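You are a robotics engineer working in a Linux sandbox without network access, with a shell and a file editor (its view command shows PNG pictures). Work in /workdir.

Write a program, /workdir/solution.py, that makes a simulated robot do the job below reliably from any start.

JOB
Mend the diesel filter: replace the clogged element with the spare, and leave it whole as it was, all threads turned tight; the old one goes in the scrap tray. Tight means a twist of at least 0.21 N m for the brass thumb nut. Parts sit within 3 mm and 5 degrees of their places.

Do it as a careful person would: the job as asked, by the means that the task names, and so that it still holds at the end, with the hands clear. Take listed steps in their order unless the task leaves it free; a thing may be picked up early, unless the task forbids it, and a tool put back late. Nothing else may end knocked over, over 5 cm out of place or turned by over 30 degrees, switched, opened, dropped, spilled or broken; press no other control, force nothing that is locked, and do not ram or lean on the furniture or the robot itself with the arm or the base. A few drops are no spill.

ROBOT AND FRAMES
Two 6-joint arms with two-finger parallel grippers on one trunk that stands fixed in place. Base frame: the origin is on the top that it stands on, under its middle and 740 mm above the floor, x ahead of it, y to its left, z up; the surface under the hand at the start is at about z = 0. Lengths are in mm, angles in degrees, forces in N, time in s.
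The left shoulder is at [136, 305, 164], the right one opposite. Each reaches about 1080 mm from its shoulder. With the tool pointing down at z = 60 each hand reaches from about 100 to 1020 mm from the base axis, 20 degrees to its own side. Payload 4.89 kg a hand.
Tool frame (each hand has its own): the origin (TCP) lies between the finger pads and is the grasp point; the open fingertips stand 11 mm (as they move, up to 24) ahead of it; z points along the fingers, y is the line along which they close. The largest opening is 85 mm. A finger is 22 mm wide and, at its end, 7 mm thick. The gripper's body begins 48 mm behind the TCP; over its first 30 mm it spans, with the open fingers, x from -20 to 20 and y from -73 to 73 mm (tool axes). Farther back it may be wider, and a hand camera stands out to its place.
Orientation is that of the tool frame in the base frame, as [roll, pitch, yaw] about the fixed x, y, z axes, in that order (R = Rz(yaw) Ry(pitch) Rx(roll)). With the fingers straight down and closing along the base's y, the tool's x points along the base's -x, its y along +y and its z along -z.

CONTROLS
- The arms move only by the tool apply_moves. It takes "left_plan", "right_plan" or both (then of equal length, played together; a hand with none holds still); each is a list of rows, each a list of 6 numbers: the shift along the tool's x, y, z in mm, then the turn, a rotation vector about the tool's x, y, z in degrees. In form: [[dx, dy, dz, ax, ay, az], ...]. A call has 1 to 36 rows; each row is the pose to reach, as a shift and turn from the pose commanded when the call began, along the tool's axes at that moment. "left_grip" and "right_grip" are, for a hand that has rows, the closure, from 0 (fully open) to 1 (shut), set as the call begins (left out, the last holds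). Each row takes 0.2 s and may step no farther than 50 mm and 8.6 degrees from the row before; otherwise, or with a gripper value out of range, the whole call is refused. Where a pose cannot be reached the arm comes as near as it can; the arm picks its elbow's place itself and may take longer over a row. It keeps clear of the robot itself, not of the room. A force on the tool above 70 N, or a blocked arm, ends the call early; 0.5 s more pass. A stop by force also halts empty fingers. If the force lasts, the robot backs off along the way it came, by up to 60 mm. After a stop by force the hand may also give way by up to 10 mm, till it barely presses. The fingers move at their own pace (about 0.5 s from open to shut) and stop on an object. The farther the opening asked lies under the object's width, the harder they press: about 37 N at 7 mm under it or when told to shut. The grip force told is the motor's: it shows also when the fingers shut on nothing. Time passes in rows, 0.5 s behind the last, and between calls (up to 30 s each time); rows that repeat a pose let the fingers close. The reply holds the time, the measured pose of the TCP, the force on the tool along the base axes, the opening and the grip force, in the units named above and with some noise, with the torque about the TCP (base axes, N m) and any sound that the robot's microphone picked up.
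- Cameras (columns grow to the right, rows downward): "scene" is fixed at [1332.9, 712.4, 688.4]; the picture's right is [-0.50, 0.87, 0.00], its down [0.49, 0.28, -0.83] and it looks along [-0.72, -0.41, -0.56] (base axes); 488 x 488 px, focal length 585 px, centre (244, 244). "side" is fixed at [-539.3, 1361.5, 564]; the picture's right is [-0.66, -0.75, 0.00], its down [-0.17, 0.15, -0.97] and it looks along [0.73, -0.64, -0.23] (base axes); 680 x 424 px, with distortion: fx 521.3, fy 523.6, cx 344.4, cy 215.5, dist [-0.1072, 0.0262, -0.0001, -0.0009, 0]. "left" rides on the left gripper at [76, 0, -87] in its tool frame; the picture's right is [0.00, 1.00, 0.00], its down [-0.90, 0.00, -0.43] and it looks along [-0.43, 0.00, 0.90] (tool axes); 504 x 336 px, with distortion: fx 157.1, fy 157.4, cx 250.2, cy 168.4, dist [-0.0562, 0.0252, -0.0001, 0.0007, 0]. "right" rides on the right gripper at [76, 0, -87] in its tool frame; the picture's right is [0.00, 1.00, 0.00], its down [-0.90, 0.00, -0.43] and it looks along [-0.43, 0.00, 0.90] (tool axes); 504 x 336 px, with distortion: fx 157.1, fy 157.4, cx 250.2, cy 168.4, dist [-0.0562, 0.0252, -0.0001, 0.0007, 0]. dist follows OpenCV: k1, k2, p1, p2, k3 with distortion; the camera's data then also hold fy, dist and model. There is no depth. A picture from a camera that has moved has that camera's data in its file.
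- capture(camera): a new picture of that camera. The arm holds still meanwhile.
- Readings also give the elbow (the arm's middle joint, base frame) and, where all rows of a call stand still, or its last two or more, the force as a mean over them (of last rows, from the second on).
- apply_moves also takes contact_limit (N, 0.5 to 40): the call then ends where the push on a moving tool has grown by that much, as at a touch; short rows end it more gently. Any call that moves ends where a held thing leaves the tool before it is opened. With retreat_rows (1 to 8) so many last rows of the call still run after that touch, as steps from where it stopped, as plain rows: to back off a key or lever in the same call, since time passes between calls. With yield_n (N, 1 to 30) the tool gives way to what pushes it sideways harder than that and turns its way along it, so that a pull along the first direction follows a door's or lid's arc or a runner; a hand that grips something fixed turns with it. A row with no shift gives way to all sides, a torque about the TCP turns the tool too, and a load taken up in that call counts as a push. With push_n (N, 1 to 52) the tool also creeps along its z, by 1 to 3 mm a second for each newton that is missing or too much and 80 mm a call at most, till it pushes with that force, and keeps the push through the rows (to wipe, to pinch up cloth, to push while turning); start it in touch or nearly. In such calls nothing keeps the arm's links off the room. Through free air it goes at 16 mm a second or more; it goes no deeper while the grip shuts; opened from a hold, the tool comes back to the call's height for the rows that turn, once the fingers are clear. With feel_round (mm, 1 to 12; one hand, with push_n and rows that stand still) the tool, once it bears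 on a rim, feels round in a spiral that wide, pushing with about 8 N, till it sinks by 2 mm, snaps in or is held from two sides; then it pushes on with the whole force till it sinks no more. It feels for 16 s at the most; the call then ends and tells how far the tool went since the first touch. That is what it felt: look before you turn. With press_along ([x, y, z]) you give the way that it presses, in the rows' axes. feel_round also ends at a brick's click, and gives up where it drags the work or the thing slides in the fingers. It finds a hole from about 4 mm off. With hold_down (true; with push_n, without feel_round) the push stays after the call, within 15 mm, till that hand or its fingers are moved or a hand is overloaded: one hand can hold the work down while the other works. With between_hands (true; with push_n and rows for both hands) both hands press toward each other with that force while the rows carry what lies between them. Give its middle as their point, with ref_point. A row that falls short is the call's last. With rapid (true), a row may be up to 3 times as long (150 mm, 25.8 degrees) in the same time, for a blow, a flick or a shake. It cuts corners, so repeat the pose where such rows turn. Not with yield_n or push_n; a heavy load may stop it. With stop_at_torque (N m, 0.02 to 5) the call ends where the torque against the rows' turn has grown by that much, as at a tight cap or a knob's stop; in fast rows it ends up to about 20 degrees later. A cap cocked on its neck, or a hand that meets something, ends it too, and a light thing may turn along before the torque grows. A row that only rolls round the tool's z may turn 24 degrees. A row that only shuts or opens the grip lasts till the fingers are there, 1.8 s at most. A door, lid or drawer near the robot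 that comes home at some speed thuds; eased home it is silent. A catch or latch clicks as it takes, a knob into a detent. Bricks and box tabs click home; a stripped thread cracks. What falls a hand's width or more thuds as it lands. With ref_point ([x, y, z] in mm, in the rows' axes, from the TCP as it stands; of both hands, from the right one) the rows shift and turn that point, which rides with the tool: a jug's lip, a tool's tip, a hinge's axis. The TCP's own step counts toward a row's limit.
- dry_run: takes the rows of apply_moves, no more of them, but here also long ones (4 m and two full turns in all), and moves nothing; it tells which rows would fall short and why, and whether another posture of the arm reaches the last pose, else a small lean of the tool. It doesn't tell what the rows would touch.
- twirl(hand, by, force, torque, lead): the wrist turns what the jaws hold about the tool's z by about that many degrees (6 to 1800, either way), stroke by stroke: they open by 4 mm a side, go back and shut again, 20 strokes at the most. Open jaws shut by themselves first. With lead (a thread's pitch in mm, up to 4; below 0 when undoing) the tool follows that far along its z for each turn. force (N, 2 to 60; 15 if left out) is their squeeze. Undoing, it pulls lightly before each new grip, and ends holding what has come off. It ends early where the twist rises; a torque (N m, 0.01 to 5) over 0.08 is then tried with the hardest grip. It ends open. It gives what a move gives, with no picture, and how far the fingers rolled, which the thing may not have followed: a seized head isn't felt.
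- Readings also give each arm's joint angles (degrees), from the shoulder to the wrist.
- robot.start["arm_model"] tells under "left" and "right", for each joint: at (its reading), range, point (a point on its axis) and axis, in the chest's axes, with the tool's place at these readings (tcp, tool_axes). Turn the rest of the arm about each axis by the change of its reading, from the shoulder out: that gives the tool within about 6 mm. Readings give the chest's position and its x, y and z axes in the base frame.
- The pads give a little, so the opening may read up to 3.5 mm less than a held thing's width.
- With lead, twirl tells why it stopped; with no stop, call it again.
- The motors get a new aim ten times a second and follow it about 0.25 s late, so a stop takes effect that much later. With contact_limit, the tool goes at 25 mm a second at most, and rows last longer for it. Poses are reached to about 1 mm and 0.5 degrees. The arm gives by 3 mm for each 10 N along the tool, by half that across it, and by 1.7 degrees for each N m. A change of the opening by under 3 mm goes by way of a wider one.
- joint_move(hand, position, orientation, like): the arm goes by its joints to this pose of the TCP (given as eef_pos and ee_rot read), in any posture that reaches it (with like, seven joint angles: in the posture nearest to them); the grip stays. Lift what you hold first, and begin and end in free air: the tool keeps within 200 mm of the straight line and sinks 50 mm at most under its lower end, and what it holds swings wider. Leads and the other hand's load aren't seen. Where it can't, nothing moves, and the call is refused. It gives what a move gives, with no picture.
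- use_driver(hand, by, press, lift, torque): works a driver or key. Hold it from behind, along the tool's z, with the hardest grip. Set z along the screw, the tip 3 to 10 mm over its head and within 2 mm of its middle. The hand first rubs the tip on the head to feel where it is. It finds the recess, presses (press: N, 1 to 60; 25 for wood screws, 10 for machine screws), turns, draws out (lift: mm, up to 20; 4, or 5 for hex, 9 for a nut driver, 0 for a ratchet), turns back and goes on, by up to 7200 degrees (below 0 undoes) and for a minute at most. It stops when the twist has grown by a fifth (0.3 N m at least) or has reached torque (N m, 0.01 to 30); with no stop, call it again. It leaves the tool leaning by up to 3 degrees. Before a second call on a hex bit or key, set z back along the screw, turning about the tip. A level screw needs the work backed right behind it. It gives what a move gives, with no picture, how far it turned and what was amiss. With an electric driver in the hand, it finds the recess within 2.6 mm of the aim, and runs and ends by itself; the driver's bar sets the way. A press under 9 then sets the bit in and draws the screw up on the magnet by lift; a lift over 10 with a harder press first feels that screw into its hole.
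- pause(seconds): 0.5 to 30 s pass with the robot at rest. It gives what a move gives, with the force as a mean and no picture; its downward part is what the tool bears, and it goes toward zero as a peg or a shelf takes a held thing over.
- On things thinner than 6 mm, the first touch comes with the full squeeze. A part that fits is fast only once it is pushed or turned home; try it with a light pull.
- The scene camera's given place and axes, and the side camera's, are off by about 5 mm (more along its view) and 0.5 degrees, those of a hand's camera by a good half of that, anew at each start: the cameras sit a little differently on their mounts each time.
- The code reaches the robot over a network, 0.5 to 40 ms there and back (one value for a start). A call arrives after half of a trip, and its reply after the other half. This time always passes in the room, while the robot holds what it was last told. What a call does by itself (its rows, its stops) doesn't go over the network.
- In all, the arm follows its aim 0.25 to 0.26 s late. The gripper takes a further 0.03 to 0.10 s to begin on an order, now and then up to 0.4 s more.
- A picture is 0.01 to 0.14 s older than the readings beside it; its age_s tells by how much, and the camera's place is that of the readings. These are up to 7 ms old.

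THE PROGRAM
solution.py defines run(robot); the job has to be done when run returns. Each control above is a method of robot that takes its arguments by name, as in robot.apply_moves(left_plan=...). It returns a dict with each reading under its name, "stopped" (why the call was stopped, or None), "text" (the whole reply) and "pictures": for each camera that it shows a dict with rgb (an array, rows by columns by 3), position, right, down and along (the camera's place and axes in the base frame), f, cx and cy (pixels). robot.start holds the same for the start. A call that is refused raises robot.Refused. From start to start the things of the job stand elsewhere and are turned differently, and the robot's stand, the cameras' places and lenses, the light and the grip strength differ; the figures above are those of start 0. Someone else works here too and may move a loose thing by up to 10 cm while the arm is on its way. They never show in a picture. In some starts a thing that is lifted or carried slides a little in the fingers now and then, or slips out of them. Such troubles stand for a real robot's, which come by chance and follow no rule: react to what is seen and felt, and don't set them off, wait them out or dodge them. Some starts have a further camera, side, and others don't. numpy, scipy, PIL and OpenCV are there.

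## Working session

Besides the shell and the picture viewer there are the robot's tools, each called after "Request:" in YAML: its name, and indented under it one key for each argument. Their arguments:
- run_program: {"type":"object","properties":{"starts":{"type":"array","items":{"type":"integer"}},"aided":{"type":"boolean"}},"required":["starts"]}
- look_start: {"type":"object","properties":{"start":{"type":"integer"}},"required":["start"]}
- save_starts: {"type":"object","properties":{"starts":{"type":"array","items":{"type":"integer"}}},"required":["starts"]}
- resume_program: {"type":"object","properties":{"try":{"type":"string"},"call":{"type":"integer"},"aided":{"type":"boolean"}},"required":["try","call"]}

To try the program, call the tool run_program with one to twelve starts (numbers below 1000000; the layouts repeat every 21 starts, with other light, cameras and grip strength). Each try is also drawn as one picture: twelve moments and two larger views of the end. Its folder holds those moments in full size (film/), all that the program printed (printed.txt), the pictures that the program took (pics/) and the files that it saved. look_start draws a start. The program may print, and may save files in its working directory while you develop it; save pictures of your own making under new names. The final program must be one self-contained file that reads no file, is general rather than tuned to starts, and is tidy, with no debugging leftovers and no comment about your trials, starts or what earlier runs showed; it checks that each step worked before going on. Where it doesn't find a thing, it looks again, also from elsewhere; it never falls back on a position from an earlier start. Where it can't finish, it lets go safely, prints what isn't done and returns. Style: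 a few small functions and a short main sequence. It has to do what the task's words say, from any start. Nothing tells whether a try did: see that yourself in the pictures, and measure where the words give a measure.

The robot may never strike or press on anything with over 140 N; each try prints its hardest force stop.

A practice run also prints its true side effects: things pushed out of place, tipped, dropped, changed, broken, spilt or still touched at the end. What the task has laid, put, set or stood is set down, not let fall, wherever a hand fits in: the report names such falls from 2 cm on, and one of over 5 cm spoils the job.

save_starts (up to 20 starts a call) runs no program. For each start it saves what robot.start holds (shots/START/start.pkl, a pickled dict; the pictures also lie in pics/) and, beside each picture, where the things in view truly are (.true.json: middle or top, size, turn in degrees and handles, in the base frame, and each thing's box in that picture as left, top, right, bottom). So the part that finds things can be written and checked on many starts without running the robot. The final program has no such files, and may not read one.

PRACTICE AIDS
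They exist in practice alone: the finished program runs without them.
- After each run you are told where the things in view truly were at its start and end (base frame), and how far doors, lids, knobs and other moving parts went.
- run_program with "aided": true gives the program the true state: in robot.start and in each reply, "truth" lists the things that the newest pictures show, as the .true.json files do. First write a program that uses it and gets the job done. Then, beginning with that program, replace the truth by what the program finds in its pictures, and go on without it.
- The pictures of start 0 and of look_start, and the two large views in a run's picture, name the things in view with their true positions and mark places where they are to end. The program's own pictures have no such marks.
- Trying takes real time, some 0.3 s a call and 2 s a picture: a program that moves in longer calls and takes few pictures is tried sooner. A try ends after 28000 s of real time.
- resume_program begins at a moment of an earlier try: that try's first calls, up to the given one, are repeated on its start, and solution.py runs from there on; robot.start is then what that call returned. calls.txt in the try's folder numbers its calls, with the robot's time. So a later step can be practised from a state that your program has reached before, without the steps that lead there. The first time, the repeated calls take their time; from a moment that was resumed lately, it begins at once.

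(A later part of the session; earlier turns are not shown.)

```bash
cd /workdir; wc -l dev/main.py; cat dev/main.py | sed -n 1,420p
```

```text
991 dev/main.py
"""Mend the diesel filter with the left arm.

The filter is a stack on one stud: element, pressure ring, cover, thumb nut. It is taken apart, the clogged element
goes into the scrap tray, and the stack is built up again on the spare. Lengths are in mm, angles in degrees.
"""
from collections import namedtuple

import cv2
import numpy as np
from scipy import ndimage
from scipy.optimize import least_squares
from scipy.spatial.transform import Rotation

# cap: the thickness of an end cap. face, flank: colours. hold: the TCP over the foot when held. seat: the foot's
# height in the whole filter. mouth: how far over the foot the stud meets the bore; under the nut's foot is a boss.
Part = namedtuple("Part", "name radius height cap face flank hold seat mouth")
NUT = Part("thumb nut", 15.7, 10.4, 0, "yellow", "yellow", 22.4, 120.6, -4.6)
COVER = Part("cover", 29, 80, 0, "red", "red", 70, 35, 77)
RING = Part("pressure ring", 17.1, 11.7, 0, "blue", "blue", 26, 99, 0)
CLOGGED = Part("clogged element", 22, 64, 0, "dark", "dark", 57, 35, 0)
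SPARE = Part("spare element", 22, 64, 4, "grey", "yellow", 57, 35, 0)
ONE_WAY_UP = (NUT, COVER)
BORE, STUD_TOP, THREAD_START, PITCH = 4.8, 129, 128.6, 1.25
TRAY_HALF, TRAY_RIM, TRAY_FLOOR = 63, 30, 4
TIGHT = 0.34  # N m, with a margin over the twist asked for

FINGER, WRIST, REACH = 24, 242, 900  # fingertips ahead of the TCP, wrist behind it, wrist from the shoulder
MAX_LEAN = 55
HIGH, LOW, LOOSE_TOP = 320, 180, 90  # the hand over the whole table, over the filter; the tallest loose thing
STROKE = 320
PLUMB = (0, 0)  # a heading is (yaw, lean about the closing line)
UP = np.array([0.0, 0.0, 1.0])
WOOD = np.array([0.21, -0.35, 5.0])


class Mishap(Exception):
    """A step went wrong and may be tried again."""


def unit(vectors):
    return vectors / (np.linalg.norm(vectors, axis=-1, keepdims=True) + 1e-9)


def apart(places, other):
    return np.linalg.norm(places[..., :2] - other[:2], axis=-1)


def ramp(value, zero, one):
    return np.clip((value - zero) / (one - zero), 0, 1)


def grid(centre, reach, step):
    ticks = np.arange(-reach, reach + step / 2, step)
    return centre[:2] + np.stack(np.meshgrid(ticks, ticks), -1).reshape(-1, 2)


def at_height(places, z):
    return np.concatenate([places[..., :2], np.zeros_like(places[..., :1]) + np.asarray(z)[..., None]], -1)


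def level(degrees):
    """Horizontal unit vectors."""
    angle = np.radians(degrees)
    return np.stack([np.cos(angle), np.sin(angle), 0 * angle], -1)


def tool_axes(heading):
    return Rotation.from_euler("yz", [180 - heading[1], heading[0]], degrees=True).as_matrix()


def tilt_in(axes, axis):
    """The angle about the closing line from a part's axis to the back of the hand."""
    return np.degrees(np.arctan2(axis @ axes[:, 0], -axis @ axes[:, 2]))


def is_tall(part):
    return part.height > part.radius


def opening(part):
    return min(2 * part.radius + 22, 85)


# Seeing

def tints(rgb):
    """Log red/green, log blue/green and log green."""
    red, green, blue = np.moveaxis(np.log(rgb + 8.0), -1, 0)
    return np.stack([red - green, blue - green, green], -1)


class View:
    """A picture with its camera, and its pixels sorted by their colour against that of the table's wood."""

    def __init__(self, picture, wood=WOOD, mount=np.zeros(6)):
        self.picture = picture
        self.rgb = cv2.GaussianBlur(np.asarray(picture["rgb"], np.float32), (0, 0), 0.6)
        red, blue, light = np.moveaxis(tints(self.rgb) - wood, -1, 0)
        glare = ramp(self.rgb[..., 1], 225, 245)
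        self.colours = dict(
            wood=ramp(np.hypot(red / 0.09, blue / 0.13), 1.3, 0.7) * ramp(light, -1.0, -0.7),
            red=ramp(red, 0.25, 0.45),
            blue=ramp(red, -0.2, -0.35) * ramp(blue, 0.35, 0.5),
            yellow=np.maximum(ramp(blue, -0.15, -0.35) * ramp(red, 0.6, 0.4), glare),
            grey=np.maximum(ramp(np.hypot(red + 0.15, blue - 0.25), 0.28, 0.16) * ramp(light, -1.3, -1.0), glare),
            dark=ramp(light, -0.4, -0.8) * ramp(np.hypot(red, blue - 0.1), 0.35, 0.25))
        self.remount(mount)

    def remount(self, mount):
        """Correct the camera's given pose by a shift and a turn in its own axes."""
        axes = np.array([self.picture[key] for key in ("right", "down", "along")], float).T
        self.eye = np.array(self.picture["position"], float) + axes @ mount[:3]
        self.axes = axes @ Rotation.from_rotvec(mount[3:], degrees=True).as_matrix()

    def project(self, points):
        lens = self.picture
        x, y, z = np.moveaxis((points - self.eye) @ self.axes, -1, 0)
        x, y = np.clip(np.stack([x, y]) / np.maximum(z, 1e-3), -3, 3)
        k1, k2, p1, p2, k3 = lens.get("dist", [0] * 5)
        square = x * x + y * y
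        gain = 1 + square * (k1 + square * (k2 + square * k3))
        column = lens["f"] * (x * gain + 2 * p1 * x * y + p2 * (square + 2 * x * x)) + lens["cx"]
        row = lens.get("fy", lens["f"]) * (y * gain + 2 * p2 * x * y + p1 * (square + 2 * y * y)) + lens["cy"]
        return np.stack([column, row], -1) - 0.5

    def shows(self, colour, points):
        """How much each point looks like the colour; 0 outside the picture."""
        column, row = np.moveaxis(np.round(self.project(points)).astype(int), -1, 0)
        inside = row.clip(0, self.rgb.shape[0] - 1), column.clip(0, self.rgb.shape[1] - 1)
        return self.colours[colour][inside] * (inside[0] == row) * (inside[1] == column)

    def sample(self, pixels):
        return cv2.remap(self.rgb, pixels.astype(np.float32), None, cv2.INTER_LINEAR, borderMode=cv2.BORDER_REPLICATE)

    def contrast(self, pixels, normals):
        return np.linalg.norm(self.sample(pixels + normals) - self.sample(pixels - normals), axis=-1)

    def trace(self, points, pieces):
        """Pixel, normal and length in the picture of short pieces of a line."""
        pixels = self.project(points)
        runs = 10 * (self.project(points + pieces / 10) - pixels)
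        return pixels, unit(runs)[..., ::-1] * [1, -1], np.linalg.norm(runs, axis=-1)

    def edge_match(self, points, pieces):
        """The share of each line that runs along edges in the picture."""
        pixels, normals, lengths = self.trace(points, pieces)
        step = np.maximum(self.contrast(pixels, normals) - self.contrast(pixels, normals[..., ::-1] * [1, -1]), 0)
        return np.average(step / (step + 15), 1, lengths + 1e-6)


class Cylinders:
    """A part at many poses, as one view sees it."""

    def __init__(self, view, part, middles, axes):
        self.view, self.part, self.middles = view, part, middles[:, None]
        to_eye = view.eye - middles
        over = np.sum(to_eye * axes, -1, keepdims=True)
        aside = to_eye - over * axes
        distance = np.linalg.norm(aside, axis=-1, keepdims=True) + 1e-9
        self.axes = (axes * np.where(over < 0, -1, 1))[:, None]
        self.near = (aside / distance)[:, None]
        self.side = np.cross(self.axes, self.near)
        self.half = np.arccos(np.minimum(part.radius / distance, 1))  # of the flank that is in sight
        self.face_area = np.pi * part.radius * np.maximum(np.abs(over) - part.height / 2, 0)[:, 0]
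        self.flank_area = 2 * part.height * np.maximum(distance - part.radius, 0)[:, 0] + 1e-9

    def points(self, radius, angle, height):
        angle, radius, height = (np.asarray(value)[..., None] for value in (angle, radius, height))
        return self.middles + radius * (np.cos(angle) * self.near + np.sin(angle) * self.side) + height * self.axes

    def outline(self, n):
        """Points and pieces along the face's far rim, the bore, both rims of the flank and its two sides."""
        part, half, top, m = self.part, self.half, self.part.height / 2, n // 4
        sweep, counts = np.linspace(-1, 1, 2 * n + 1)[1::2], [n, n // 2, 2 * n + 2 * m]
        angle = np.hstack([np.pi + (np.pi - half) * sweep, 0 * half + np.pi * sweep[::2], half * sweep, half * sweep,
                           np.repeat(half, m, 1), np.repeat(-half, m, 1)])
        radius = np.repeat([part.radius, BORE, part.radius], counts)
        height = np.r_[np.repeat([top, top - part.cap, part.cap - top], [n + n // 2, n, n]),
                       np.tile(np.linspace(-0.7, 0.7, m), 2) * top]
        faced = self.face_area[:, None] > 0
        arcs = np.repeat(np.hstack([(np.pi - half) * faced, 2 * np.pi * faced, half]), counts, 1) * 2 / n
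        pieces = self.points(radius * arcs, angle + np.pi / 2, 0) - self.middles
        pieces[:, -2 * m:] = self.axes * part.height / m
        return self.points(radius, angle, height), pieces

    def colour_match(self):
        part = self.part
        face = self.points(0.7 * part.radius, np.arange(8) * np.pi / 4, part.height / 2)
        flank = self.points(part.radius, self.half * np.tile([-0.6, 0, 0.6], 3),
                            np.repeat([-0.3, 0, 0.3], 3) * part.height)
        shares = [self.view.shows(part.face, face).mean(1), self.view.shows(part.flank, flank).mean(1)]
        return np.average(shares, 0, np.sqrt([self.face_area, self.flank_area]))


def match(view, part, middles, axes=UP):
    """How well the view agrees with the part at each pose, from 0 to 1."""
    axes = np.broadcast_to(axes, middles.shape)
    colour = Cylinders(view, part, middles, axes).colour_match()
    likely = np.argsort(-colour)[:8000]
    score = np.zeros(len(middles))
    score[likely] = view.edge_match(*Cylinders(view, part, middles[likely], axes[likely]).outline(12))
    return score * colour


def refine(model, guess, spread):
    """Adjust values till the outlines of model(values), a list of (view, part, middle, axis), lie on edges."""
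    def traces(values):
        return [(view, *view.trace(*(a[0] for a in Cylinders(view, part, middle[None], axis[None]).outline(24))))
                for view, part, middle, axis in model(values)]

    values, spread = np.array(guess, float), np.array(spread, float)
    for reach in (3, 3, 2, 2, 1.5, 1.5, 1, 1):
        lines = traces(values)
        pixels, normals, lengths = (np.concatenate([line[k] for line in lines]) for k in (1, 2, 3))
        shifts = np.linspace(-reach - 1, reach + 1, 41)
        steps = np.vstack([view.contrast(at[:, None] + shifts[:, None] * across[:, None], across[:, None])
                           for view, at, across, _ in lines])
        peak = steps.max(1)
        crest = np.maximum(steps - 0.8 * peak[:, None], 1e-9)
        gaps = crest @ shifts / crest.sum(1)
        weights = np.minimum(lengths, 4) / 3 * peak / (peak + 20) * ramp(np.abs(gaps), reach + 0.5, 0)
        slopes = 100 * np.array([np.sum((np.vstack([line[1] for line in traces(values + nudge)]) - pixels) * normals, 1)
                                 for nudge in np.diag(spread) / 100])
        values += spread * np.linalg.solve(slopes * weights @ slopes.T + np.eye(len(values)),
                                           slopes @ (weights * gaps) + (guess - values) / spread)
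    return values


def best_pose(views, part, middles, axes):
    """The score, middle and axis of the pose that most views agree on, shifted and turned till it fits."""
    def scores(middles, axes):
        return np.sort([match(view, part, middles, axes) for view in views], 0)[-3:].mean(0)

    def placed(change):
        return middles[best] + [*change[:2], 0], Rotation.from_rotvec(change[2] * UP, degrees=True).apply(axes[best])

    best = np.argmax(scores(middles, axes) * (0.9 + 0.1 * np.abs(axes[:, 2])))
    middle, axis = placed(refine(lambda change: [(view, part, *placed(change)) for view in views], [0, 0, 0], [5, 5, 10]))
    return scores(middle[None], axis)[0], middle, axis


def seated(part, places):
    return at_height(places, part.seat + part.height / 2)


def filter_match(view, places):
    return sum(match(view, part, seated(part, places)) for part in (COVER, NUT)) / 2


def filter_places(views, centre, reach):
    """Places where the views agree on a closed filter, with their scores, the likeliest first."""
    places, size = grid(centre, reach, 4), reach // 2 + 1
    scores = np.mean([ndimage.maximum_filter(filter_match(view, places).reshape(size, size), 5) for view in views], 0)
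    scores = scores.ravel()
    for _ in range(5):
        best = np.argmax(scores)
        yield places[best], scores[best]
        scores[apart(places, places[best]) < 80] = -1


def calibrate(views, near):
    """The stud's place and the hand camera's mounting error, from views all round the closed filter."""
    def model(values):
        for view in views:
            view.remount(values[2:])
        return [(view, part, seated(part, values[:2]), UP) for view in views for part in (NUT, COVER)]

    def misses(values):
        model(values)
        pixels = [view.project(seated(NUT, values[:2])) for view in views]
        return np.r_[2 * np.ravel(np.subtract(pixels, seen)), (values - guess) / spread]

    places = grid(near, 24, 1)
    seen = [view.project(seated(NUT, places[np.argmax(filter_match(view, places))])) for view in views]
    guess, spread = np.r_[near, np.zeros(6)], np.array([50, 50, 2.5, 2.5, 2.5, 0.3, 0.3, 0.3])
    values = refine(model, least_squares(misses, guess, loss="soft_l1").x, spread)
    return values[:2], values[2:]


def wood_tint(views, stud):
    """The table's colour, taken round the filter."""
    points = at_height(stud, 0) + np.vstack([radius * level(np.arange(0, 360, 6)) for radius in (70, 85, 100)])
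    return np.median(np.vstack([tints(view.sample(view.project(points[None]))[0]) for view in views]), 0)


def tray_match(view, poses):
    """How well the view agrees with the square tray at each (x, y, turn)."""
    outward = level(poses[:, 2:] + np.repeat([0, 90, 180, 270], 5))
    along = np.cross(UP, outward)
    rim = TRAY_HALF * (outward + np.tile(np.linspace(-0.7, 0.7, 5), 4)[:, None] * along)
    middles = at_height(poses, TRAY_RIM)[:, None]
    inside, outside = (view.shows("wood", middles + scale * rim).mean(1) for scale in (0.8, 1.3))
    colour = (1 - inside) * np.minimum(outside + 0.3, 1)
    likely = np.argsort(-colour)[:8000]
    score = np.zeros(len(poses))
    score[likely] = view.edge_match((middles + rim)[likely], along[likely])
    return score * colour


def find_tray(view, around, reach):
    best = np.r_[around[:2], 45]
    for reach, step, turns in ((reach, 6, np.arange(-45, 45, 7.5)), (8, 1.5, np.arange(-8, 9, 2))):
        poses = np.vstack([at_height(grid(best, reach, step), best[2] + turn) for turn in turns])
        scores = tray_match(view, poses)
        best = poses[np.argmax(scores)]
    return scores.max(), best


def held_axes(poses):
    """A held part's pose is its top face's middle in the tool's frame and its tilt about the closing line."""
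    tilt = np.radians(poses[..., 3:])
    return np.sin(tilt) * [1, 0, 0] - np.cos(tilt) * UP


def find_held(view, arm, usual):
    """The score and pose of the part in the fingers, sought about its usual pose."""
    def placed(poses):
        axes = held_axes(poses)
        return arm.position + (poses[..., :3] - axes * part.height / 2) @ arm.axes.T, axes @ arm.axes.T

    part = arm.load
    tilts = np.arange(-36, 37, 3) if is_tall(part) else 0
    shifts = np.stack(np.meshgrid(np.arange(-12, 13), 0, np.arange(-12, 31, 1.5), tilts), -1).reshape(-1, 4)
    plausible = np.exp(-np.sum((shifts / [25, 1, 100, 70]) ** 2, 1))
    best = usual + shifts[np.argmax(match(view, part, *placed(usual + shifts)) * plausible)]
    best = refine(lambda pose: [(view, part, *placed(pose))], best, [4, 1, 4, 5 if is_tall(part) else 0.1])
    return match(view, part, *placed(best[None]))[0], best


# Moving

class Arm:
    """The left arm. aim is the pose commanded, position and axes the pose measured."""

    def __init__(self, robot):
        self.robot, self.load, self.lost = robot, None, None
        self.shoulder = np.add(robot.start["arm_model"]["left"]["point"][0], robot.start["chest position"])
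        self.read(robot.start)
        self.aim, self.aim_axes, self.heading = self.position, self.axes, self.heading_of(self.axes)

    def read(self, reply):
        self.position = np.array(reply["left_eef_pos"], float)
        self.axes = Rotation.from_euler("xyz", reply["left_ee_rot"], degrees=True).as_matrix()
        self.gap, self.twist = reply["left_finger_gap"], reply["left_ft_torque"][2]
        self.joints = reply["left_joint angles"]

    def heading_of(self, axes):
        yaw = np.degrees(np.arctan2(-axes[0, 1], axes[1, 1]))
        yaw += 360 * round((self.joints[-1] - self.joints[0] - yaw) / 360)
        return yaw, np.degrees(np.arctan2(-axes[2, 0], -axes[2, 2]))

    def rows(self, poses):
        """Poses of (x, y, z, yaw, lean) as rows of a plan."""
        turns = Rotation.from_matrix([self.aim_axes.T @ tool_axes(pose[3:]) for pose in poses])
        return np.c_[(poses[:, :3] - self.aim) @ self.aim_axes, turns.as_rotvec(degrees=True)]

    def play(self, rows, **options):
        """Play rows; True if the touch or twist that the options ask for has ended them."""
        try:
            reply = self.robot.apply_moves(left_plan=rows.tolist(), **options)
        except self.robot.Refused as refusal:
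            raise Mishap(refusal)
        self.read(reply)
        self.aim = self.aim + self.aim_axes @ rows[-1, :3]
        self.aim_axes = self.aim_axes @ Rotation.from_rotvec(rows[-1, 3:], degrees=True).as_matrix()
        stopped, fell_short = reply["stopped"] or "", np.linalg.norm(self.aim - self.position) > 8
        if stopped or fell_short or {"yield_n", "push_n"} & set(options):
            self.aim, self.aim_axes = self.position, self.axes
        if self.load and (self.gap < 2 * self.load.radius - 8 or "left the tool" in stopped):
            self.load, self.lost = None, self.load
            raise Mishap("it slipped out of the fingers")
        if (stopped or fell_short) and not options:
            self.heading = self.heading_of(self.axes)
            raise Mishap(stopped or "the arm fell short")
        return bool(stopped)

    def move(self, position, heading=None, step=None, **options):
        """Go straight to a pose in rows of step mm; True if a touch has ended the move."""
        self.heading = self.heading if heading is None else heading
        start, goal = np.r_[self.aim, self.heading_of(self.aim_axes)], np.r_[position, self.heading]
        step = step or (30 if self.load else 45)
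        count = int(max(np.linalg.norm((goal - start)[:3]) / step, np.linalg.norm((goal - start)[3:]) / 8)) + 1
        calls = np.array_split(np.linspace(start, goal, count + 1)[1:], count // 30 + 1)
        return any(self.play(self.rows(poses), **options) for poses in calls)

    def touch_down(self, height, step=4, limit=3, **options):
        """Lower the TCP towards a height; True if a touch has ended that."""
        return self.move(at_height(self.aim, height), step=step, contact_limit=limit, **options)

    def rise(self, height):
        if self.aim[2] < height - 3:
            self.move(at_height(self.aim, height))

    def nearest(self, position):
        """The position, drawn in towards the shoulder till the plumb hand reaches it."""
        farthest = np.sqrt(REACH ** 2 - (position[2] + WRIST - self.shoulder[2]) ** 2)
        share = min(1, farthest / apart(position, self.shoulder))
        return at_height(self.shoulder + share * (position - self.shoulder), position[2])

    def travel(self, position, heading):
        """Go up and across; a hand that leans much hangs plumb on the way."""
        self.rise(min(position[2], LOW + 60))
        if abs(self.heading[1]) > 10:
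            self.move(self.nearest(self.aim), (self.heading[0], 0))
        if abs(heading[1]) > 10:
            self.move(self.nearest(position), (heading[0], 0))
        self.move(position, heading)

    def reaches(self, position, heading):
        plumb, high = (heading[0], 0), at_height(position, LOW)
        poses = np.array([[*self.nearest(high), *plumb], [*high, *heading], [*position, *heading]])
        return "fall short" not in self.robot.dry_run(left_plan=self.rows(poses).tolist())["text"]

    def settle(self, goal, point=np.zeros(3), within=0.7):
        """Trim the pose till a point that rides with the tool is at the goal."""
        for _ in range(3):
            miss = goal - self.position - self.axes @ point
            if np.linalg.norm(miss * [1, 1, 0.5]) < within:
                break
            self.move(self.aim + (miss if np.linalg.norm(miss) > 3 else 0.7 * miss))
```

View /tmp/m.png

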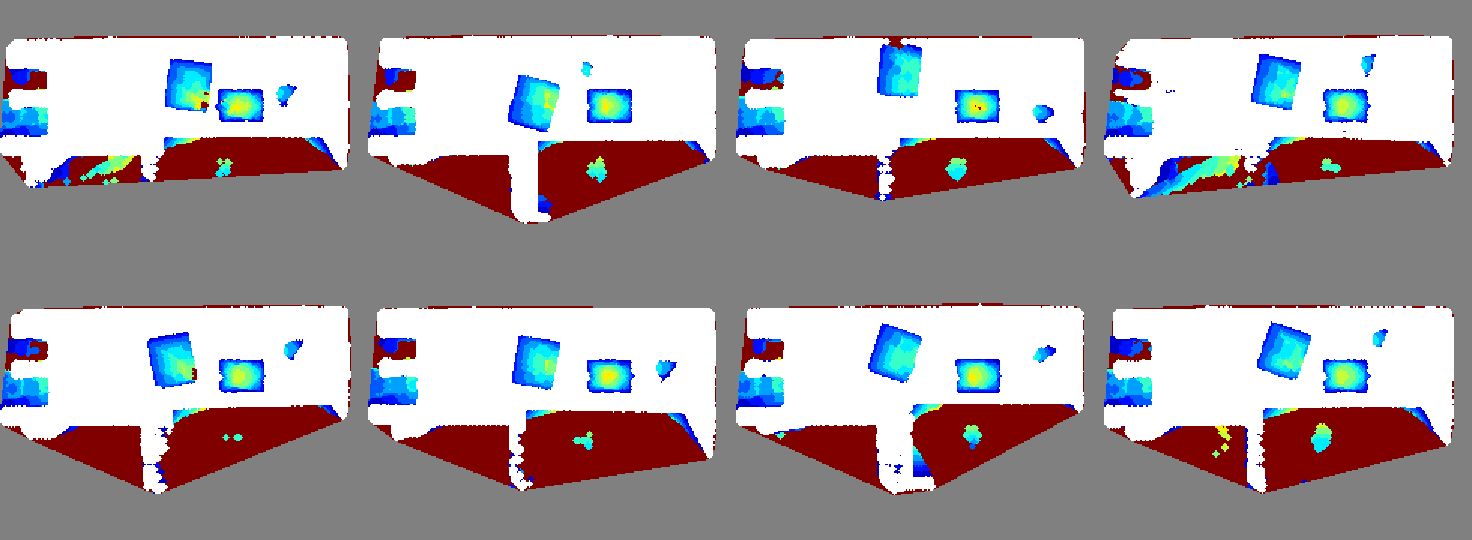

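```bash
cd /workdir; cat dev/main.py | sed -n 420,991p
```

```text
            self.move(self.aim + (miss if np.linalg.norm(miss) > 3 else 0.7 * miss))

    def roll(self, angle, feed=0, press=0, step=22, **options):
        """Turn about the fingers' axis, clockwise from above, while advancing by press and then by feed."""
        shares = np.linspace(0, 1, int(abs(angle) / step) + 2)[1:]
        stopped = self.play(np.array([[0, 0, press + feed * share, 0, 0, angle * share] for share in shares]), **options)
        self.heading = self.heading_of(self.aim_axes)[0], self.heading[1]
        return stopped

    def wind(self, wrist):
        self.roll(self.joints[-1] - wrist)

    def set_gap(self, gap):
        self.load = None
        if abs(gap - self.gap) > 2:
            self.play(np.zeros((1, 6)), left_grip=1 - gap / 85)

    def clasp(self, part):
        self.set_gap(2 * part.radius - 13)
        if abs(self.gap - 2 * part.radius) > 5:
            raise Mishap("the fingers have missed it")
        self.load = part

    def picture(self):
        return self.robot.capture(camera="left")["pictures"]["left"]


def hand_hull(part, axes, outward):
    """Points on the underside of the opened hand and the wrist, from the TCP; outward is the way the arm points."""
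    finger = opening(part) / 2
    tips = [[x, side * y, 22] for x in (-11, 0, 11) for y in (part.radius + 4, finger + 8) for side in (-1, 1)]
    balls = np.array([[0, finger + 10, -15, 13], [0, -finger - 10, -15, 13], [0, 60, -50, 18], [0, -60, -50, 18],
                      [82, 0, -105, 20], [0, 0, -100, 42], [0, 0, -170, 42], [0, 0, -WRIST, 70]])
    centres = balls[:, :3] @ axes.T
    centres = np.vstack([centres, centres[-1] + 100 * unit(np.cross(np.cross(UP, outward), axes[:, 2]))])
    skin = np.vstack([-UP, 0.87 * level(np.arange(0, 360, 45)) - UP / 2])
    return np.vstack([tips @ axes.T] + [centre + size * skin for centre, size in zip(centres, [*balls[:, 3], 70])])


def resting_height(part, axis):
    """The height of a part's middle over what it rests on."""
    boss = max(-part.mouth, 0) * (axis[2] > 0.5)
    return part.radius * np.linalg.norm(axis[:2]) + part.height / 2 * abs(axis[2]) + boss


def tcp_on(part, middle, axis, axes):
    """Where the TCP goes to hold a part by its nearer end, with the fingertips clear of what it rests on."""
    pad, nearer = 8 if is_tall(part) else 18, axis if axis @ axes[:, 2] < 0 else -axis
    tcp = middle + nearer * (part.hold - pad - part.height / 2) - pad * axes[:, 2]
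    tips = tcp[2] + FINGER * axes[2, 2] - 11 * abs(axes[2, 0])
    return tcp + UP * max(middle[2] - resting_height(part, axis) + 1.5 - tips, 0)


def carry_height(part):
    """The TCP's height at which a part clears the stud however far it has slid in the fingers."""
    return max(STUD_TOP + 8 + FINGER + part.height, LOW)


# Knowing where things are

class Bench:
    """What is known of the table: the stud, the tray, the bare wood, and the parts that are off the stud."""
    CELL, SPAN = 4, 640

    def __init__(self, robot):
        self.arm, self.wood, self.mount = Arm(robot), WOOD, np.zeros(6)
        self.stud = self.tray = self.room = self.skyline = None
        self.pose, self.inverted = None, False  # of the part in the fingers: its nearer end, and if that is its foot
        self.places, self.axes, self.unsure = {}, {}, set()  # unsure: parts that may be the wrong way up
        self.vantages, self.failed = [], []

    def look(self):
        return View(self.arm.picture(), self.wood, self.mount)

    def look_from(self, place, height, yaw=0):
        """Look down from over a place, or from as near as the arm reaches."""
        self.arm.travel(self.arm.nearest(at_height(place, height)), (yaw, 0))
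        return self.look()

    def chart(self, views):
        """Map the room on the bare wood, and the height from which wood is seen past things; off the table, -1."""
        def clear(height):
            witnesses = sum(view.shows("wood", at_height(cells, height)) > 0.6 for view in views)
            return ndimage.binary_opening(witnesses.reshape(2 * self.SPAN // self.CELL + 1, -1) > 1, iterations=2)

        cells = grid(self.stud, self.SPAN, self.CELL)
        patches, _ = ndimage.label(clear(0))
        bare = patches == np.argmax(np.bincount(patches[patches > 0], minlength=2))
        table = cv2.fillConvexPoly(np.zeros(bare.shape), cv2.convexHull(np.argwhere(bare)[:, ::-1]), 1)
        skyline = np.min([np.where(clear(height), height, 280) for height in range(20, 200, 20)], 0)
        self.room, self.skyline = self.CELL * ndimage.distance_transform_edt(bare), np.where(table, skyline * ~bare, -1)

    def cells(self, places):
        index = np.round((places[..., :2] - self.stud + self.SPAN) / self.CELL).astype(int)
        return tuple(np.moveaxis(index.clip(0, 2 * self.SPAN // self.CELL)[..., ::-1], -1, 0))

    def in_tray(self, places, margin=0):
        sides = level(self.tray[2] + np.array([0, 90]))[:, :2]
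        return np.abs((places[..., :2] - self.tray[:2]) @ sides.T).max(-1) < TRAY_HALF + margin

    def floors(self, places, part):
        """The height of what a loose part would rest on: the table, the tray or the filter as far as it is built."""
        built = STUD_TOP if is_tall(part) else part.seat + part.mouth
        return np.where(apart(places, self.stud) < COVER.radius, built, TRAY_FLOOR * self.in_tray(places))

    def heights(self, places, part):
        """A cautious guess of how high things other than the part stand at the places."""
        rim = TRAY_RIM * ~self.in_tray(places, -8)
        heights = np.where(self.in_tray(places, 8), rim, self.skyline[self.cells(places)])
        heights = np.where(apart(places, self.stud) < COVER.radius, self.floors(places, part), heights)
        heights[apart(places, self.stud) < 10] = STUD_TOP + 5
        for other, place in self.places.items():
            if other != part:
                heights = np.maximum(heights, (apart(places, place) < other.radius + 8) * (other.height + 10))
        return heights

    def free_spot(self, part):
        """A place on bare wood, well clear of the table's edge and of everything on it."""
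        places = grid(self.stud, self.SPAN, 2 * self.CELL)
        room = np.minimum(self.room[self.cells(places)], apart(places, self.tray) - 1.4 * TRAY_HALF + 15)
        for other, place in self.places.items():
            if other != part:
                room = np.minimum(room, apart(places, place) - other.radius - 10)
        room *= np.abs(apart(places, self.arm.shoulder) - 570) < 270
        best = np.argmax(np.minimum(room, 85) - 0.03 * apart(places, self.stud))
        if room[best] < part.radius + 20:
            raise Mishap("there is no room for it on the table")
        return places[best]

    def awkwardness(self, part, middle, axis, heading):
        """How crowded, stretched and twisted the arm is when it holds a part with a heading."""
        axes, shoulder = tool_axes(heading), self.arm.shoulder
        tcp = tcp_on(part, middle, axis, axes)
        wrist = tcp - WRIST * axes[:, 2]
        hull = tcp + hand_hull(part, axes, unit(at_height(wrist - shoulder, 0)))
        crowding = np.clip(self.heights(hull, part) - hull[:, 2], 0, 20).sum()
        stretch = max(np.linalg.norm(wrist + (LOW - tcp[2]) * UP - shoulder) - REACH, 310 - apart(wrist, shoulder), 0)
        return crowding + 10 * stretch + 0.1 * abs(heading[0])

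    def best_heading(self, part, options):
        """Of (cost, middle, axis, heading), the cheapest heading that the arm reaches; those that failed cost more."""
        def cost(option):
            return option[0] + sum(60 for failed in self.failed if np.abs(np.subtract(failed, option[3])).max() < 20)

        for _, middle, axis, heading in sorted(options, key=cost)[:25]:
            if self.arm.reaches(tcp_on(part, middle, axis, tool_axes(heading)), heading):
                return heading
        raise Mishap("it is out of reach")

    def search(self, views, part, around, reach, skyline=20):
        """The score, middle and axis of a loose part, standing or lying, where such a part can be."""
        places = grid(around, reach, 2.5)
        off_stud, highest = apart(places, self.stud), self.skyline[self.cells(places)]
        possible = (highest >= 0) & (highest <= skyline) | self.in_tray(places) | (off_stud < 90)
        floors = at_height(places, self.floors(places, part))[possible & (off_stud > (45 if is_tall(part) else 8))]
        if not len(floors):
            return 0, at_height(around, 0), UP
        upright = -UP if self.axes.get(part, UP)[2] < -0.5 else UP
        lying, ways = floors + part.radius * UP, level(np.arange(0, 180, 12))
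        lying = lying[np.argsort(-sum(view.shows(part.flank, lying) for view in views))[:3000]]
        middles = np.vstack([floors + resting_height(part, upright) * UP, np.repeat(lying, len(ways), 0)])
        axes = np.vstack([np.tile(upright, (len(floors), 1)), np.tile(ways, (len(lying), 1))])
        return best_pose(views, part, middles, axes)

    def check_hold(self):
        """Look whether the part has slid or turned in the fingers."""
        score, pose = find_held(self.look(), self.arm, self.pose)
        if score > 0.2 and np.any(np.abs(pose - self.pose) > [3, 3, 3, 4]):
            self.pose = np.array([pose[0], 0, *pose[2:]])

    def held_point(self, depth):
        """The point of the held part's axis at a depth from its nearer end, in the tool's frame."""
        return self.pose[:3] - held_axes(self.pose) * depth


def look_round(arm, place, height):
    """Three pictures from round a place, or from as near as the arm reaches."""
    arm.travel(arm.nearest(at_height(place, height)), (arm.heading[0], 0))
    pictures = []
    for wrist in sorted((-120, 0, 120), key=lambda wrist: abs(wrist - arm.joints[-1])):
        arm.wind(wrist)
        pictures.append(arm.picture())
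    return pictures


def find_filter(bench):
    """Find the stud, learn the table's colour and correct the hand camera; the pictures taken."""
    arm = bench.arm
    arm.rise(HIGH)
    views = [View(picture) for picture in arm.robot.start["pictures"].values()]
    views += [View(arm.picture()), View(arm.robot.capture(camera="scene")["pictures"]["scene"])]
    for guess, _ in filter_places(views, arm.shoulder + [450, -100, 0], 520):
        pictures = look_round(arm, guess, HIGH)
        place, score = next(filter_places([View(picture) for picture in pictures], guess, 120))
        if score > 0.35:
            bench.wood = wood_tint([View(picture) for picture in pictures], place)
            arm.move(at_height(place, HIGH))
            pictures += look_round(arm, place, LOW)
            bench.stud, bench.mount = calibrate([View(picture, bench.wood) for picture in pictures], place)
            arm.wind(0)
            return pictures
    raise Mishap("the closed filter is nowhere to be seen")


def survey(bench):
    """Find the filter, the tray, the spare and the bare table."""
    views = [View(picture, bench.wood, bench.mount) for picture in find_filter(bench)]
    homeward = unit(bench.arm.shoulder[:2] - bench.stud)
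    bench.vantages = [bench.stud + distance * homeward for distance in (0, 190, 380)]
    overviews = [bench.look_from(vantage, HIGH) for vantage in bench.vantages[1:]]
    bench.chart(views + overviews)
    score, bench.tray = max((find_tray(view, view.eye, 330) for view in overviews + views[:1]), key=lambda f: f[0])
    if score < 0.45:
        raise Mishap("the scrap tray is nowhere to be seen")
    score, place, _ = bench.search(overviews + views[:3], SPARE, bench.vantages[1], 500, skyline=120)
    if score < 0.3:
        raise Mishap("the spare is nowhere to be seen")
    bench.places[SPARE], bench.axes[SPARE] = place, UP
    cells = grid(bench.stud, bench.SPAN, bench.CELL)
    bench.skyline[bench.cells(cells[(apart(cells, place) < 2 * SPARE.radius) | bench.in_tray(cells, 15)])] = 0


def spot(bench, part):
    """Look for a loose part where it was last, then from all sides and from farther off; its middle and axis."""
    def search_round(place, height, reach):
        views = [View(picture, bench.wood, bench.mount) for picture in look_round(bench.arm, place, height)]
        return bench.search(views, part, place, reach)

    last, finds = bench.places[part], []
    bench.arm.set_gap(85)
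    if part in bench.axes:
        score, middle, axis = bench.search([bench.look_from(last, carry_height(part))], part, last, 130)
        if score > 0.45 and abs(axis @ bench.axes[part]) > 0.9:
            return middle, axis
    for place in [last] + bench.vantages:
        score, middle, _ = search_round(place, HIGH, 330)
        finds.append(search_round(middle, carry_height(part), 60) if score > 0.15 else (score, middle, UP))
        if finds[-1][0] > 0.42:
            break
    score, middle, axis = max(finds, key=lambda found: found[0])
    if score < 0.25:
        raise Mishap("it is nowhere to be seen")
    return middle, axis


def feel_top(arm, place, lowest):
    """The height of the face round a part's bore, felt with the fingertips; None if it is not above lowest."""
    arm.set_gap(23)
    arm.settle(at_height(place, arm.position[2]), within=1)
    touched, top = arm.touch_down(lowest + FINGER, step=5), arm.position[2] - FINGER
    arm.rise(arm.aim[2] + 10)
    return top if touched else None


def feel_on_stud(bench, part):
    """The height of a part's foot on the stud, felt with the fingertips; None if it is not to be seen there."""
    arm = bench.arm
    arm.set_gap(opening(part))
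    view = bench.look_from(bench.stud, carry_height(part))
    middles = np.arange(part.seat - 6, STUD_TOP - part.mouth + 6) + part.height / 2
    if match(view, part, at_height(np.tile(bench.stud, (len(middles), 1)), middles)).max() < 0.25:
        return None
    top = feel_top(arm, bench.stud, part.seat + part.height - 5)
    return top and top - part.height


# Handling

def take_hold(bench, part, middle, axis):
    """Shut the fingers on a part and note how it sits in them."""
    arm = bench.arm
    bench.inverted = axis @ arm.axes[:, 2] > 0
    nearer = -axis if bench.inverted else axis
    x, _, z = (middle + nearer * part.height / 2 - arm.position) @ arm.axes
    bench.pose = np.array([x, 0, z, tilt_in(arm.axes, nearer)])
    bench.inverted &= part in ONE_WAY_UP
    arm.clasp(part)


def grasps(bench, part, middle, axis, leans):
    """The ways to take a loose part; a fallen one is taken aslant, so that the hand can lean over and right it."""
    bearing = np.degrees(np.arctan2(axis[1], axis[0]))
    yaws = np.arange(-135, 136, 15) if abs(axis[2]) > 0.5 else bearing + np.array([-180, 0, 180])
    for heading in [(yaw, lean) for yaw in yaws[np.abs(yaws) < 145] for lean in leans]:
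        tilt = abs(tilt_in(tool_axes(heading), axis))
        effort = (heading[1] ** 2 + (tilt if part in ONE_WAY_UP else min(tilt, 180 - tilt)) ** 2) / 60
        yield effort + bench.awkwardness(part, middle, axis, heading), middle, axis, heading


def hover_over(bench, part, middle, axis):
    arm = bench.arm
    heading = bench.best_heading(part, grasps(bench, part, middle, axis, range(-50, 51, 5)))
    tcp = tcp_on(part, middle, axis, tool_axes(heading))
    hover = tcp[2] + (55 if is_tall(part) else 35)
    arm.set_gap(opening(part))
    arm.travel(at_height(tcp, LOW), heading)
    arm.move(at_height(tcp, max(hover, LOOSE_TOP + FINGER)))
    if hover < arm.aim[2] - 3 and arm.touch_down(hover, step=5):
        raise Mishap("something is in the hand's way")


def close_in(bench, part):
    """Find a loose part and hover over it, following it if it moves; its middle and its axis, from foot to top."""
    for _ in range(4):
        middle, axis = spot(bench, part)
        agreement = axis @ bench.axes.get(part, np.zeros(3))
        if abs(agreement) < 0.7 and part in ONE_WAY_UP:
            bench.unsure.add(part)
        bench.places[part], bench.axes[part] = middle, -axis if agreement < -0.7 else axis
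        hover_over(bench, part, middle, bench.axes[part])
        middles = at_height(grid(middle, 21, 1.5), middle[2])
        score, middle, axis = best_pose([bench.look()], part, middles, np.tile(bench.axes[part], (len(middles), 1)))
        if score > 0.3 and apart(middle, bench.places[part]) < 8:
            return middle, axis
    raise Mishap("it is not where it seems to be")


def pick_up(bench, part):
    """Take a loose part; True if it is known to have stood the right way up."""
    arm = bench.arm
    middle, axis = close_in(bench, part)
    tcp = tcp_on(part, middle, axis, tool_axes(arm.heading))
    arm.settle(at_height(tcp, arm.position[2]), within=1.5)
    if arm.touch_down(tcp[2], step=5, limit=4) and arm.position[2] > tcp[2] + 7:
        raise Mishap("the fingers have met something on the way down")
    rest = max(arm.position[2] - tcp[2] - 2, 0) * UP
    arm.settle(tcp + rest)
    take_hold(bench, part, middle + rest, axis)
    arm.move(arm.aim + 15 * UP, step=10)
    return axis[2] > 0.5 and part not in bench.unsure


def carry_to(bench, place):
    """Bring the held part over a place, and look how it sits in the fingers."""
    arm = bench.arm
    heading = arm.heading[0], 0 if abs(bench.pose[3]) > 10 else -bench.pose[3]
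    arm.travel(arm.nearest(at_height(place, carry_height(arm.load))), heading)
    bench.check_hold()


def set_down(bench, place):
    """Set the held part down by touch: upright if the hand can lean so far, or else on its side."""
    arm, part, tilt = bench.arm, bench.arm.load, bench.pose[3]
    upright = not bench.inverted and abs(tilt) < MAX_LEAN + 15
    lean = np.clip(-tilt if upright else np.copysign(90, tilt) - tilt, -MAX_LEAN, MAX_LEAN)

    def option(yaw):
        axis = tool_axes((yaw, lean)) @ held_axes(bench.pose) * (-1 if bench.inverted else 1)
        middle = at_height(place, bench.floors(place, part) + resting_height(part, axis))
        regrasp = 0 if upright else min(grasp[0] for grasp in grasps(bench, part, middle, axis, (-45, 45)))
        return bench.awkwardness(part, middle, axis, (yaw, lean)) + regrasp, middle, axis, (yaw, lean)

    heading = bench.best_heading(part, map(option, range(-135, 136, 15)))
    _, middle, axis, _ = option(heading[0])
    rest = middle - tool_axes(heading) @ bench.held_point(part.height / 2)
    arm.travel(at_height(rest, LOW if abs(lean) > 10 else arm.aim[2]), heading)
    arm.move(rest + 40 * UP)
    if not arm.touch_down(rest[2] + 8, step=5):
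        arm.touch_down(rest[2] - 8, step=2)
    if not -6 < arm.position[2] - rest[2] < 24:
        bench.room[bench.cells(grid(place, 40, bench.CELL))] = 0
        raise Mishap("it has not come to rest where it should")
    bench.places[part], bench.axes[part] = middle, axis
    arm.set_gap(opening(part))
    arm.rise(arm.aim[2] + 60)


def park(bench):
    """Set the held part down on a free spot; if it may be upside down, feel whether its top is there."""
    arm, part = bench.arm, bench.arm.load
    place = bench.free_spot(part)
    carry_to(bench, place)
    set_down(bench, place)
    if part in bench.unsure and abs(bench.axes[part][2]) > 0.5:
        top = resting_height(part, UP) + part.height / 2
        arm.travel(at_height(place, LOW), PLUMB)
        arm.move(at_height(place, max(top + FINGER + 20, LOOSE_TOP + FINGER)))
        bench.axes[part] = UP if (feel_top(arm, place, top - 8) or 0) > top - 2.3 else -UP
        bench.unsure.remove(part)


def grip_on_stud(bench, part, foot):
    arm = bench.arm
    tcp = at_height(bench.stud, foot + part.hold)
    if arm.aim[2] > tcp[2] + 5 and arm.move(tcp, step=5, contact_limit=5):
        raise Mishap("the fingers have met something on the way down")
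    arm.settle(tcp)
    take_hold(bench, part, at_height(bench.stud, foot + part.height / 2), UP)


def regrip_nut(bench, wrist, foot):
    bench.arm.set_gap(2 * NUT.radius + 13)
    bench.arm.wind(wrist)
    grip_on_stud(bench, NUT, foot)


def unscrew(bench, foot):
    """Undo the nut stroke by stroke till a light pull lifts it."""
    arm, feed = bench.arm, PITCH * STROKE / 360
    for stroke in range(12):
        regrip_nut(bench, -STROKE / 2, min(foot + stroke * feed, THREAD_START))
        arm.roll(-STROKE, -feed)
        if not arm.move(arm.aim + 8 * UP, step=4, contact_limit=5):
            arm.move(arm.aim + 12 * UP)
            return arm.wind(0)
    raise Mishap("it does not come off the thread")


def may_be_on_stud(bench, part):
    return apart(bench.places.get(part, bench.stud), bench.stud) < 45


def take(bench, part):
    """Get a part into the fingers, from the stud or from wherever it has got to; True if it stood the right way up."""
    foot = feel_on_stud(bench, part) if may_be_on_stud(bench, part) else None
    bench.places.setdefault(part, bench.stud)
    if foot is None:
        return pick_up(bench, part)
    foot = part.seat if abs(foot - part.seat) < 2.5 else foot
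    if part is NUT:
        unscrew(bench, foot)
    else:
        bench.arm.set_gap(opening(part))
        grip_on_stud(bench, part, foot)
        bench.arm.move(at_height(bench.stud, max(foot, STUD_TOP) + 5 + part.hold), step=12, yield_n=3)
    return True


def put_aside(bench, part):
    take(bench, part)
    park(bench)
    score, bench.places[part], _ = bench.search([bench.look()], part, bench.places[part], 130)
    if score < 0.3:
        raise Mishap("it is not where it was set down")


def update_tray(bench, view):
    """True if the tray is still where it was."""
    score, tray = find_tray(view, bench.tray, 130)
    unmoved = score < 0.4 or apart(tray, bench.tray) < 15
    bench.tray = tray if score > 0.4 else bench.tray
    return unmoved


def scrap(bench, part):
    """Set the part down in the middle of the tray."""
    take(bench, part)
    for _ in range(3):
        carry_to(bench, bench.tray)
        if update_tray(bench, bench.look()):
            break
    set_down(bench, bench.tray[:2])
    view = bench.look_from(bench.tray, LOW)
    update_tray(bench, view)
    score, bench.places[part], _ = bench.search([view], part, bench.tray, 130)
    if score < 0.25 or not bench.in_tray(bench.places[part], -15):
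        raise Mishap("it is not in the tray")


def enter(bench):
    """Lower the held part till the stud is in its bore, feeling round for it if need be; its foot's height then."""
    arm, part = bench.arm, bench.arm.load
    foot, tip = bench.held_point(part.height), at_height(bench.stud, STUD_TOP - part.mouth)

    def depth():
        return tip[2] - (arm.position + arm.axes @ foot)[2]

    heading = arm.heading[0], -bench.pose[3]
    arm.move(at_height(tip - tool_axes(heading) @ foot, arm.aim[2]), heading)
    if arm.touch_down(arm.aim[2] + depth() + 4, step=5, limit=4):
        raise Mishap("it has met something short of the stud")
    arm.settle(tip + 4 * UP, foot, within=0.5)
    if arm.touch_down(arm.aim[2] + depth() - 10, step=2) and depth() < 4:
        arm.play(np.zeros((2, 6)), push_n=6, feel_round=4, press_along=(-arm.aim_axes[2]).tolist())
    if depth() < 2:
        raise Mishap("the stud has not found its bore")
    return tip[2] - depth()


def is_seated(bench, part):
    """A nut counts as seated once it is on its thread."""
    foot = feel_on_stud(bench, part)
    return foot is not None and part.seat - 3 < foot < (THREAD_START if part is NUT else part.seat) + 2.5


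def fit(bench, part):
    """Slide a part over the stud down to its seat; the nut only as far as its thread."""
    arm = bench.arm
    if not (may_be_on_stud(bench, part) and is_seated(bench, part)):
        for _ in range(5):
            if take(bench, part):
                break
            park(bench)
        else:
            raise Mishap("it will not stand upright")
        carry_to(bench, bench.stud)
        bench.places[part] = bench.stud
        to_go = enter(bench) - part.seat
        if part is not NUT:
            rest = arm.position[2] - to_go
            if to_go > 8:
                arm.touch_down(rest + 6, step=5, limit=12, yield_n=2)
            arm.touch_down(rest - 6, step=2, limit=6)
        if not is_seated(bench, part):
            raise Mishap("it is not on its seat")
    bench.places.pop(part, None)


def screw_down(bench, part):
    """Run the nut down its thread, then twist it in small steps till it is tight."""
    arm, feed = bench.arm, PITCH * STROKE / 360
    fit(bench, part)
    start = min(arm.position[2] - 10 - FINGER - part.height, THREAD_START)
    for stroke in range(10):
        foot = max(start - stroke * feed, part.seat)
        regrip_nut(bench, STROKE / 2, foot)
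        if not arm.roll(STROKE, feed, press=0.7, step=10, stop_at_torque=0.22):
            continue
        regrip_nut(bench, 0, foot)
        for _ in range(15):
            arm.roll(3)
            if arm.twist > TIGHT:
                if (feel_on_stud(bench, part) or STUD_TOP) > part.seat + 2.5:
                    raise Mishap("it has gone tight above its seat")
                return
    raise Mishap("it does not go tight")


def free_hand(bench):
    """After a mishap: note where a part fell, put down what the hand still holds, and draw back."""
    arm = bench.arm
    if arm.lost:
        bench.axes.pop(arm.lost, None)
        bench.places[arm.lost], arm.lost = arm.position, None
    if arm.load:
        clear = at_height(arm.aim, max(arm.aim[2], STUD_TOP + 5 + arm.load.hold))
        if apart(arm.position, bench.stud) > 40 or not arm.move(clear, step=5, contact_limit=15):
            park(bench)
    if arm.aim[2] < LOW - 3:
        arm.set_gap(min(arm.gap + 22, 85))
        arm.rise(LOW)


def persist(bench, step, *parts):
    """Do a step, starting it afresh after a mishap; True once it is done."""
    bench.failed.clear()
    for attempt in range(6):
        try:
            if attempt:
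                free_hand(bench)
            step(bench, *parts)
            return True
        except Mishap as mishap:
            bench.failed.append(bench.arm.heading)
            print(" ".join([step.__name__] + [part.name for part in parts]) + ":", mishap)
    return False


def withdraw(bench):
    free_hand(bench)
    bench.arm.travel(bench.arm.nearest(at_height(bench.arm.aim, HIGH)), PLUMB)


def run(robot):
    bench = Bench(robot)
    steps = [(survey,), (put_aside, NUT), (put_aside, COVER), (put_aside, RING), (scrap, CLOGGED),
             (fit, SPARE), (fit, RING), (fit, COVER), (screw_down, NUT)]
    while steps and persist(bench, *steps[0]):
        steps.pop(0)
    persist(bench, withdraw)
    for step, *parts in steps:
        print("Not done:", step.__name__.replace("_", " "), *(part.name for part in parts))
```

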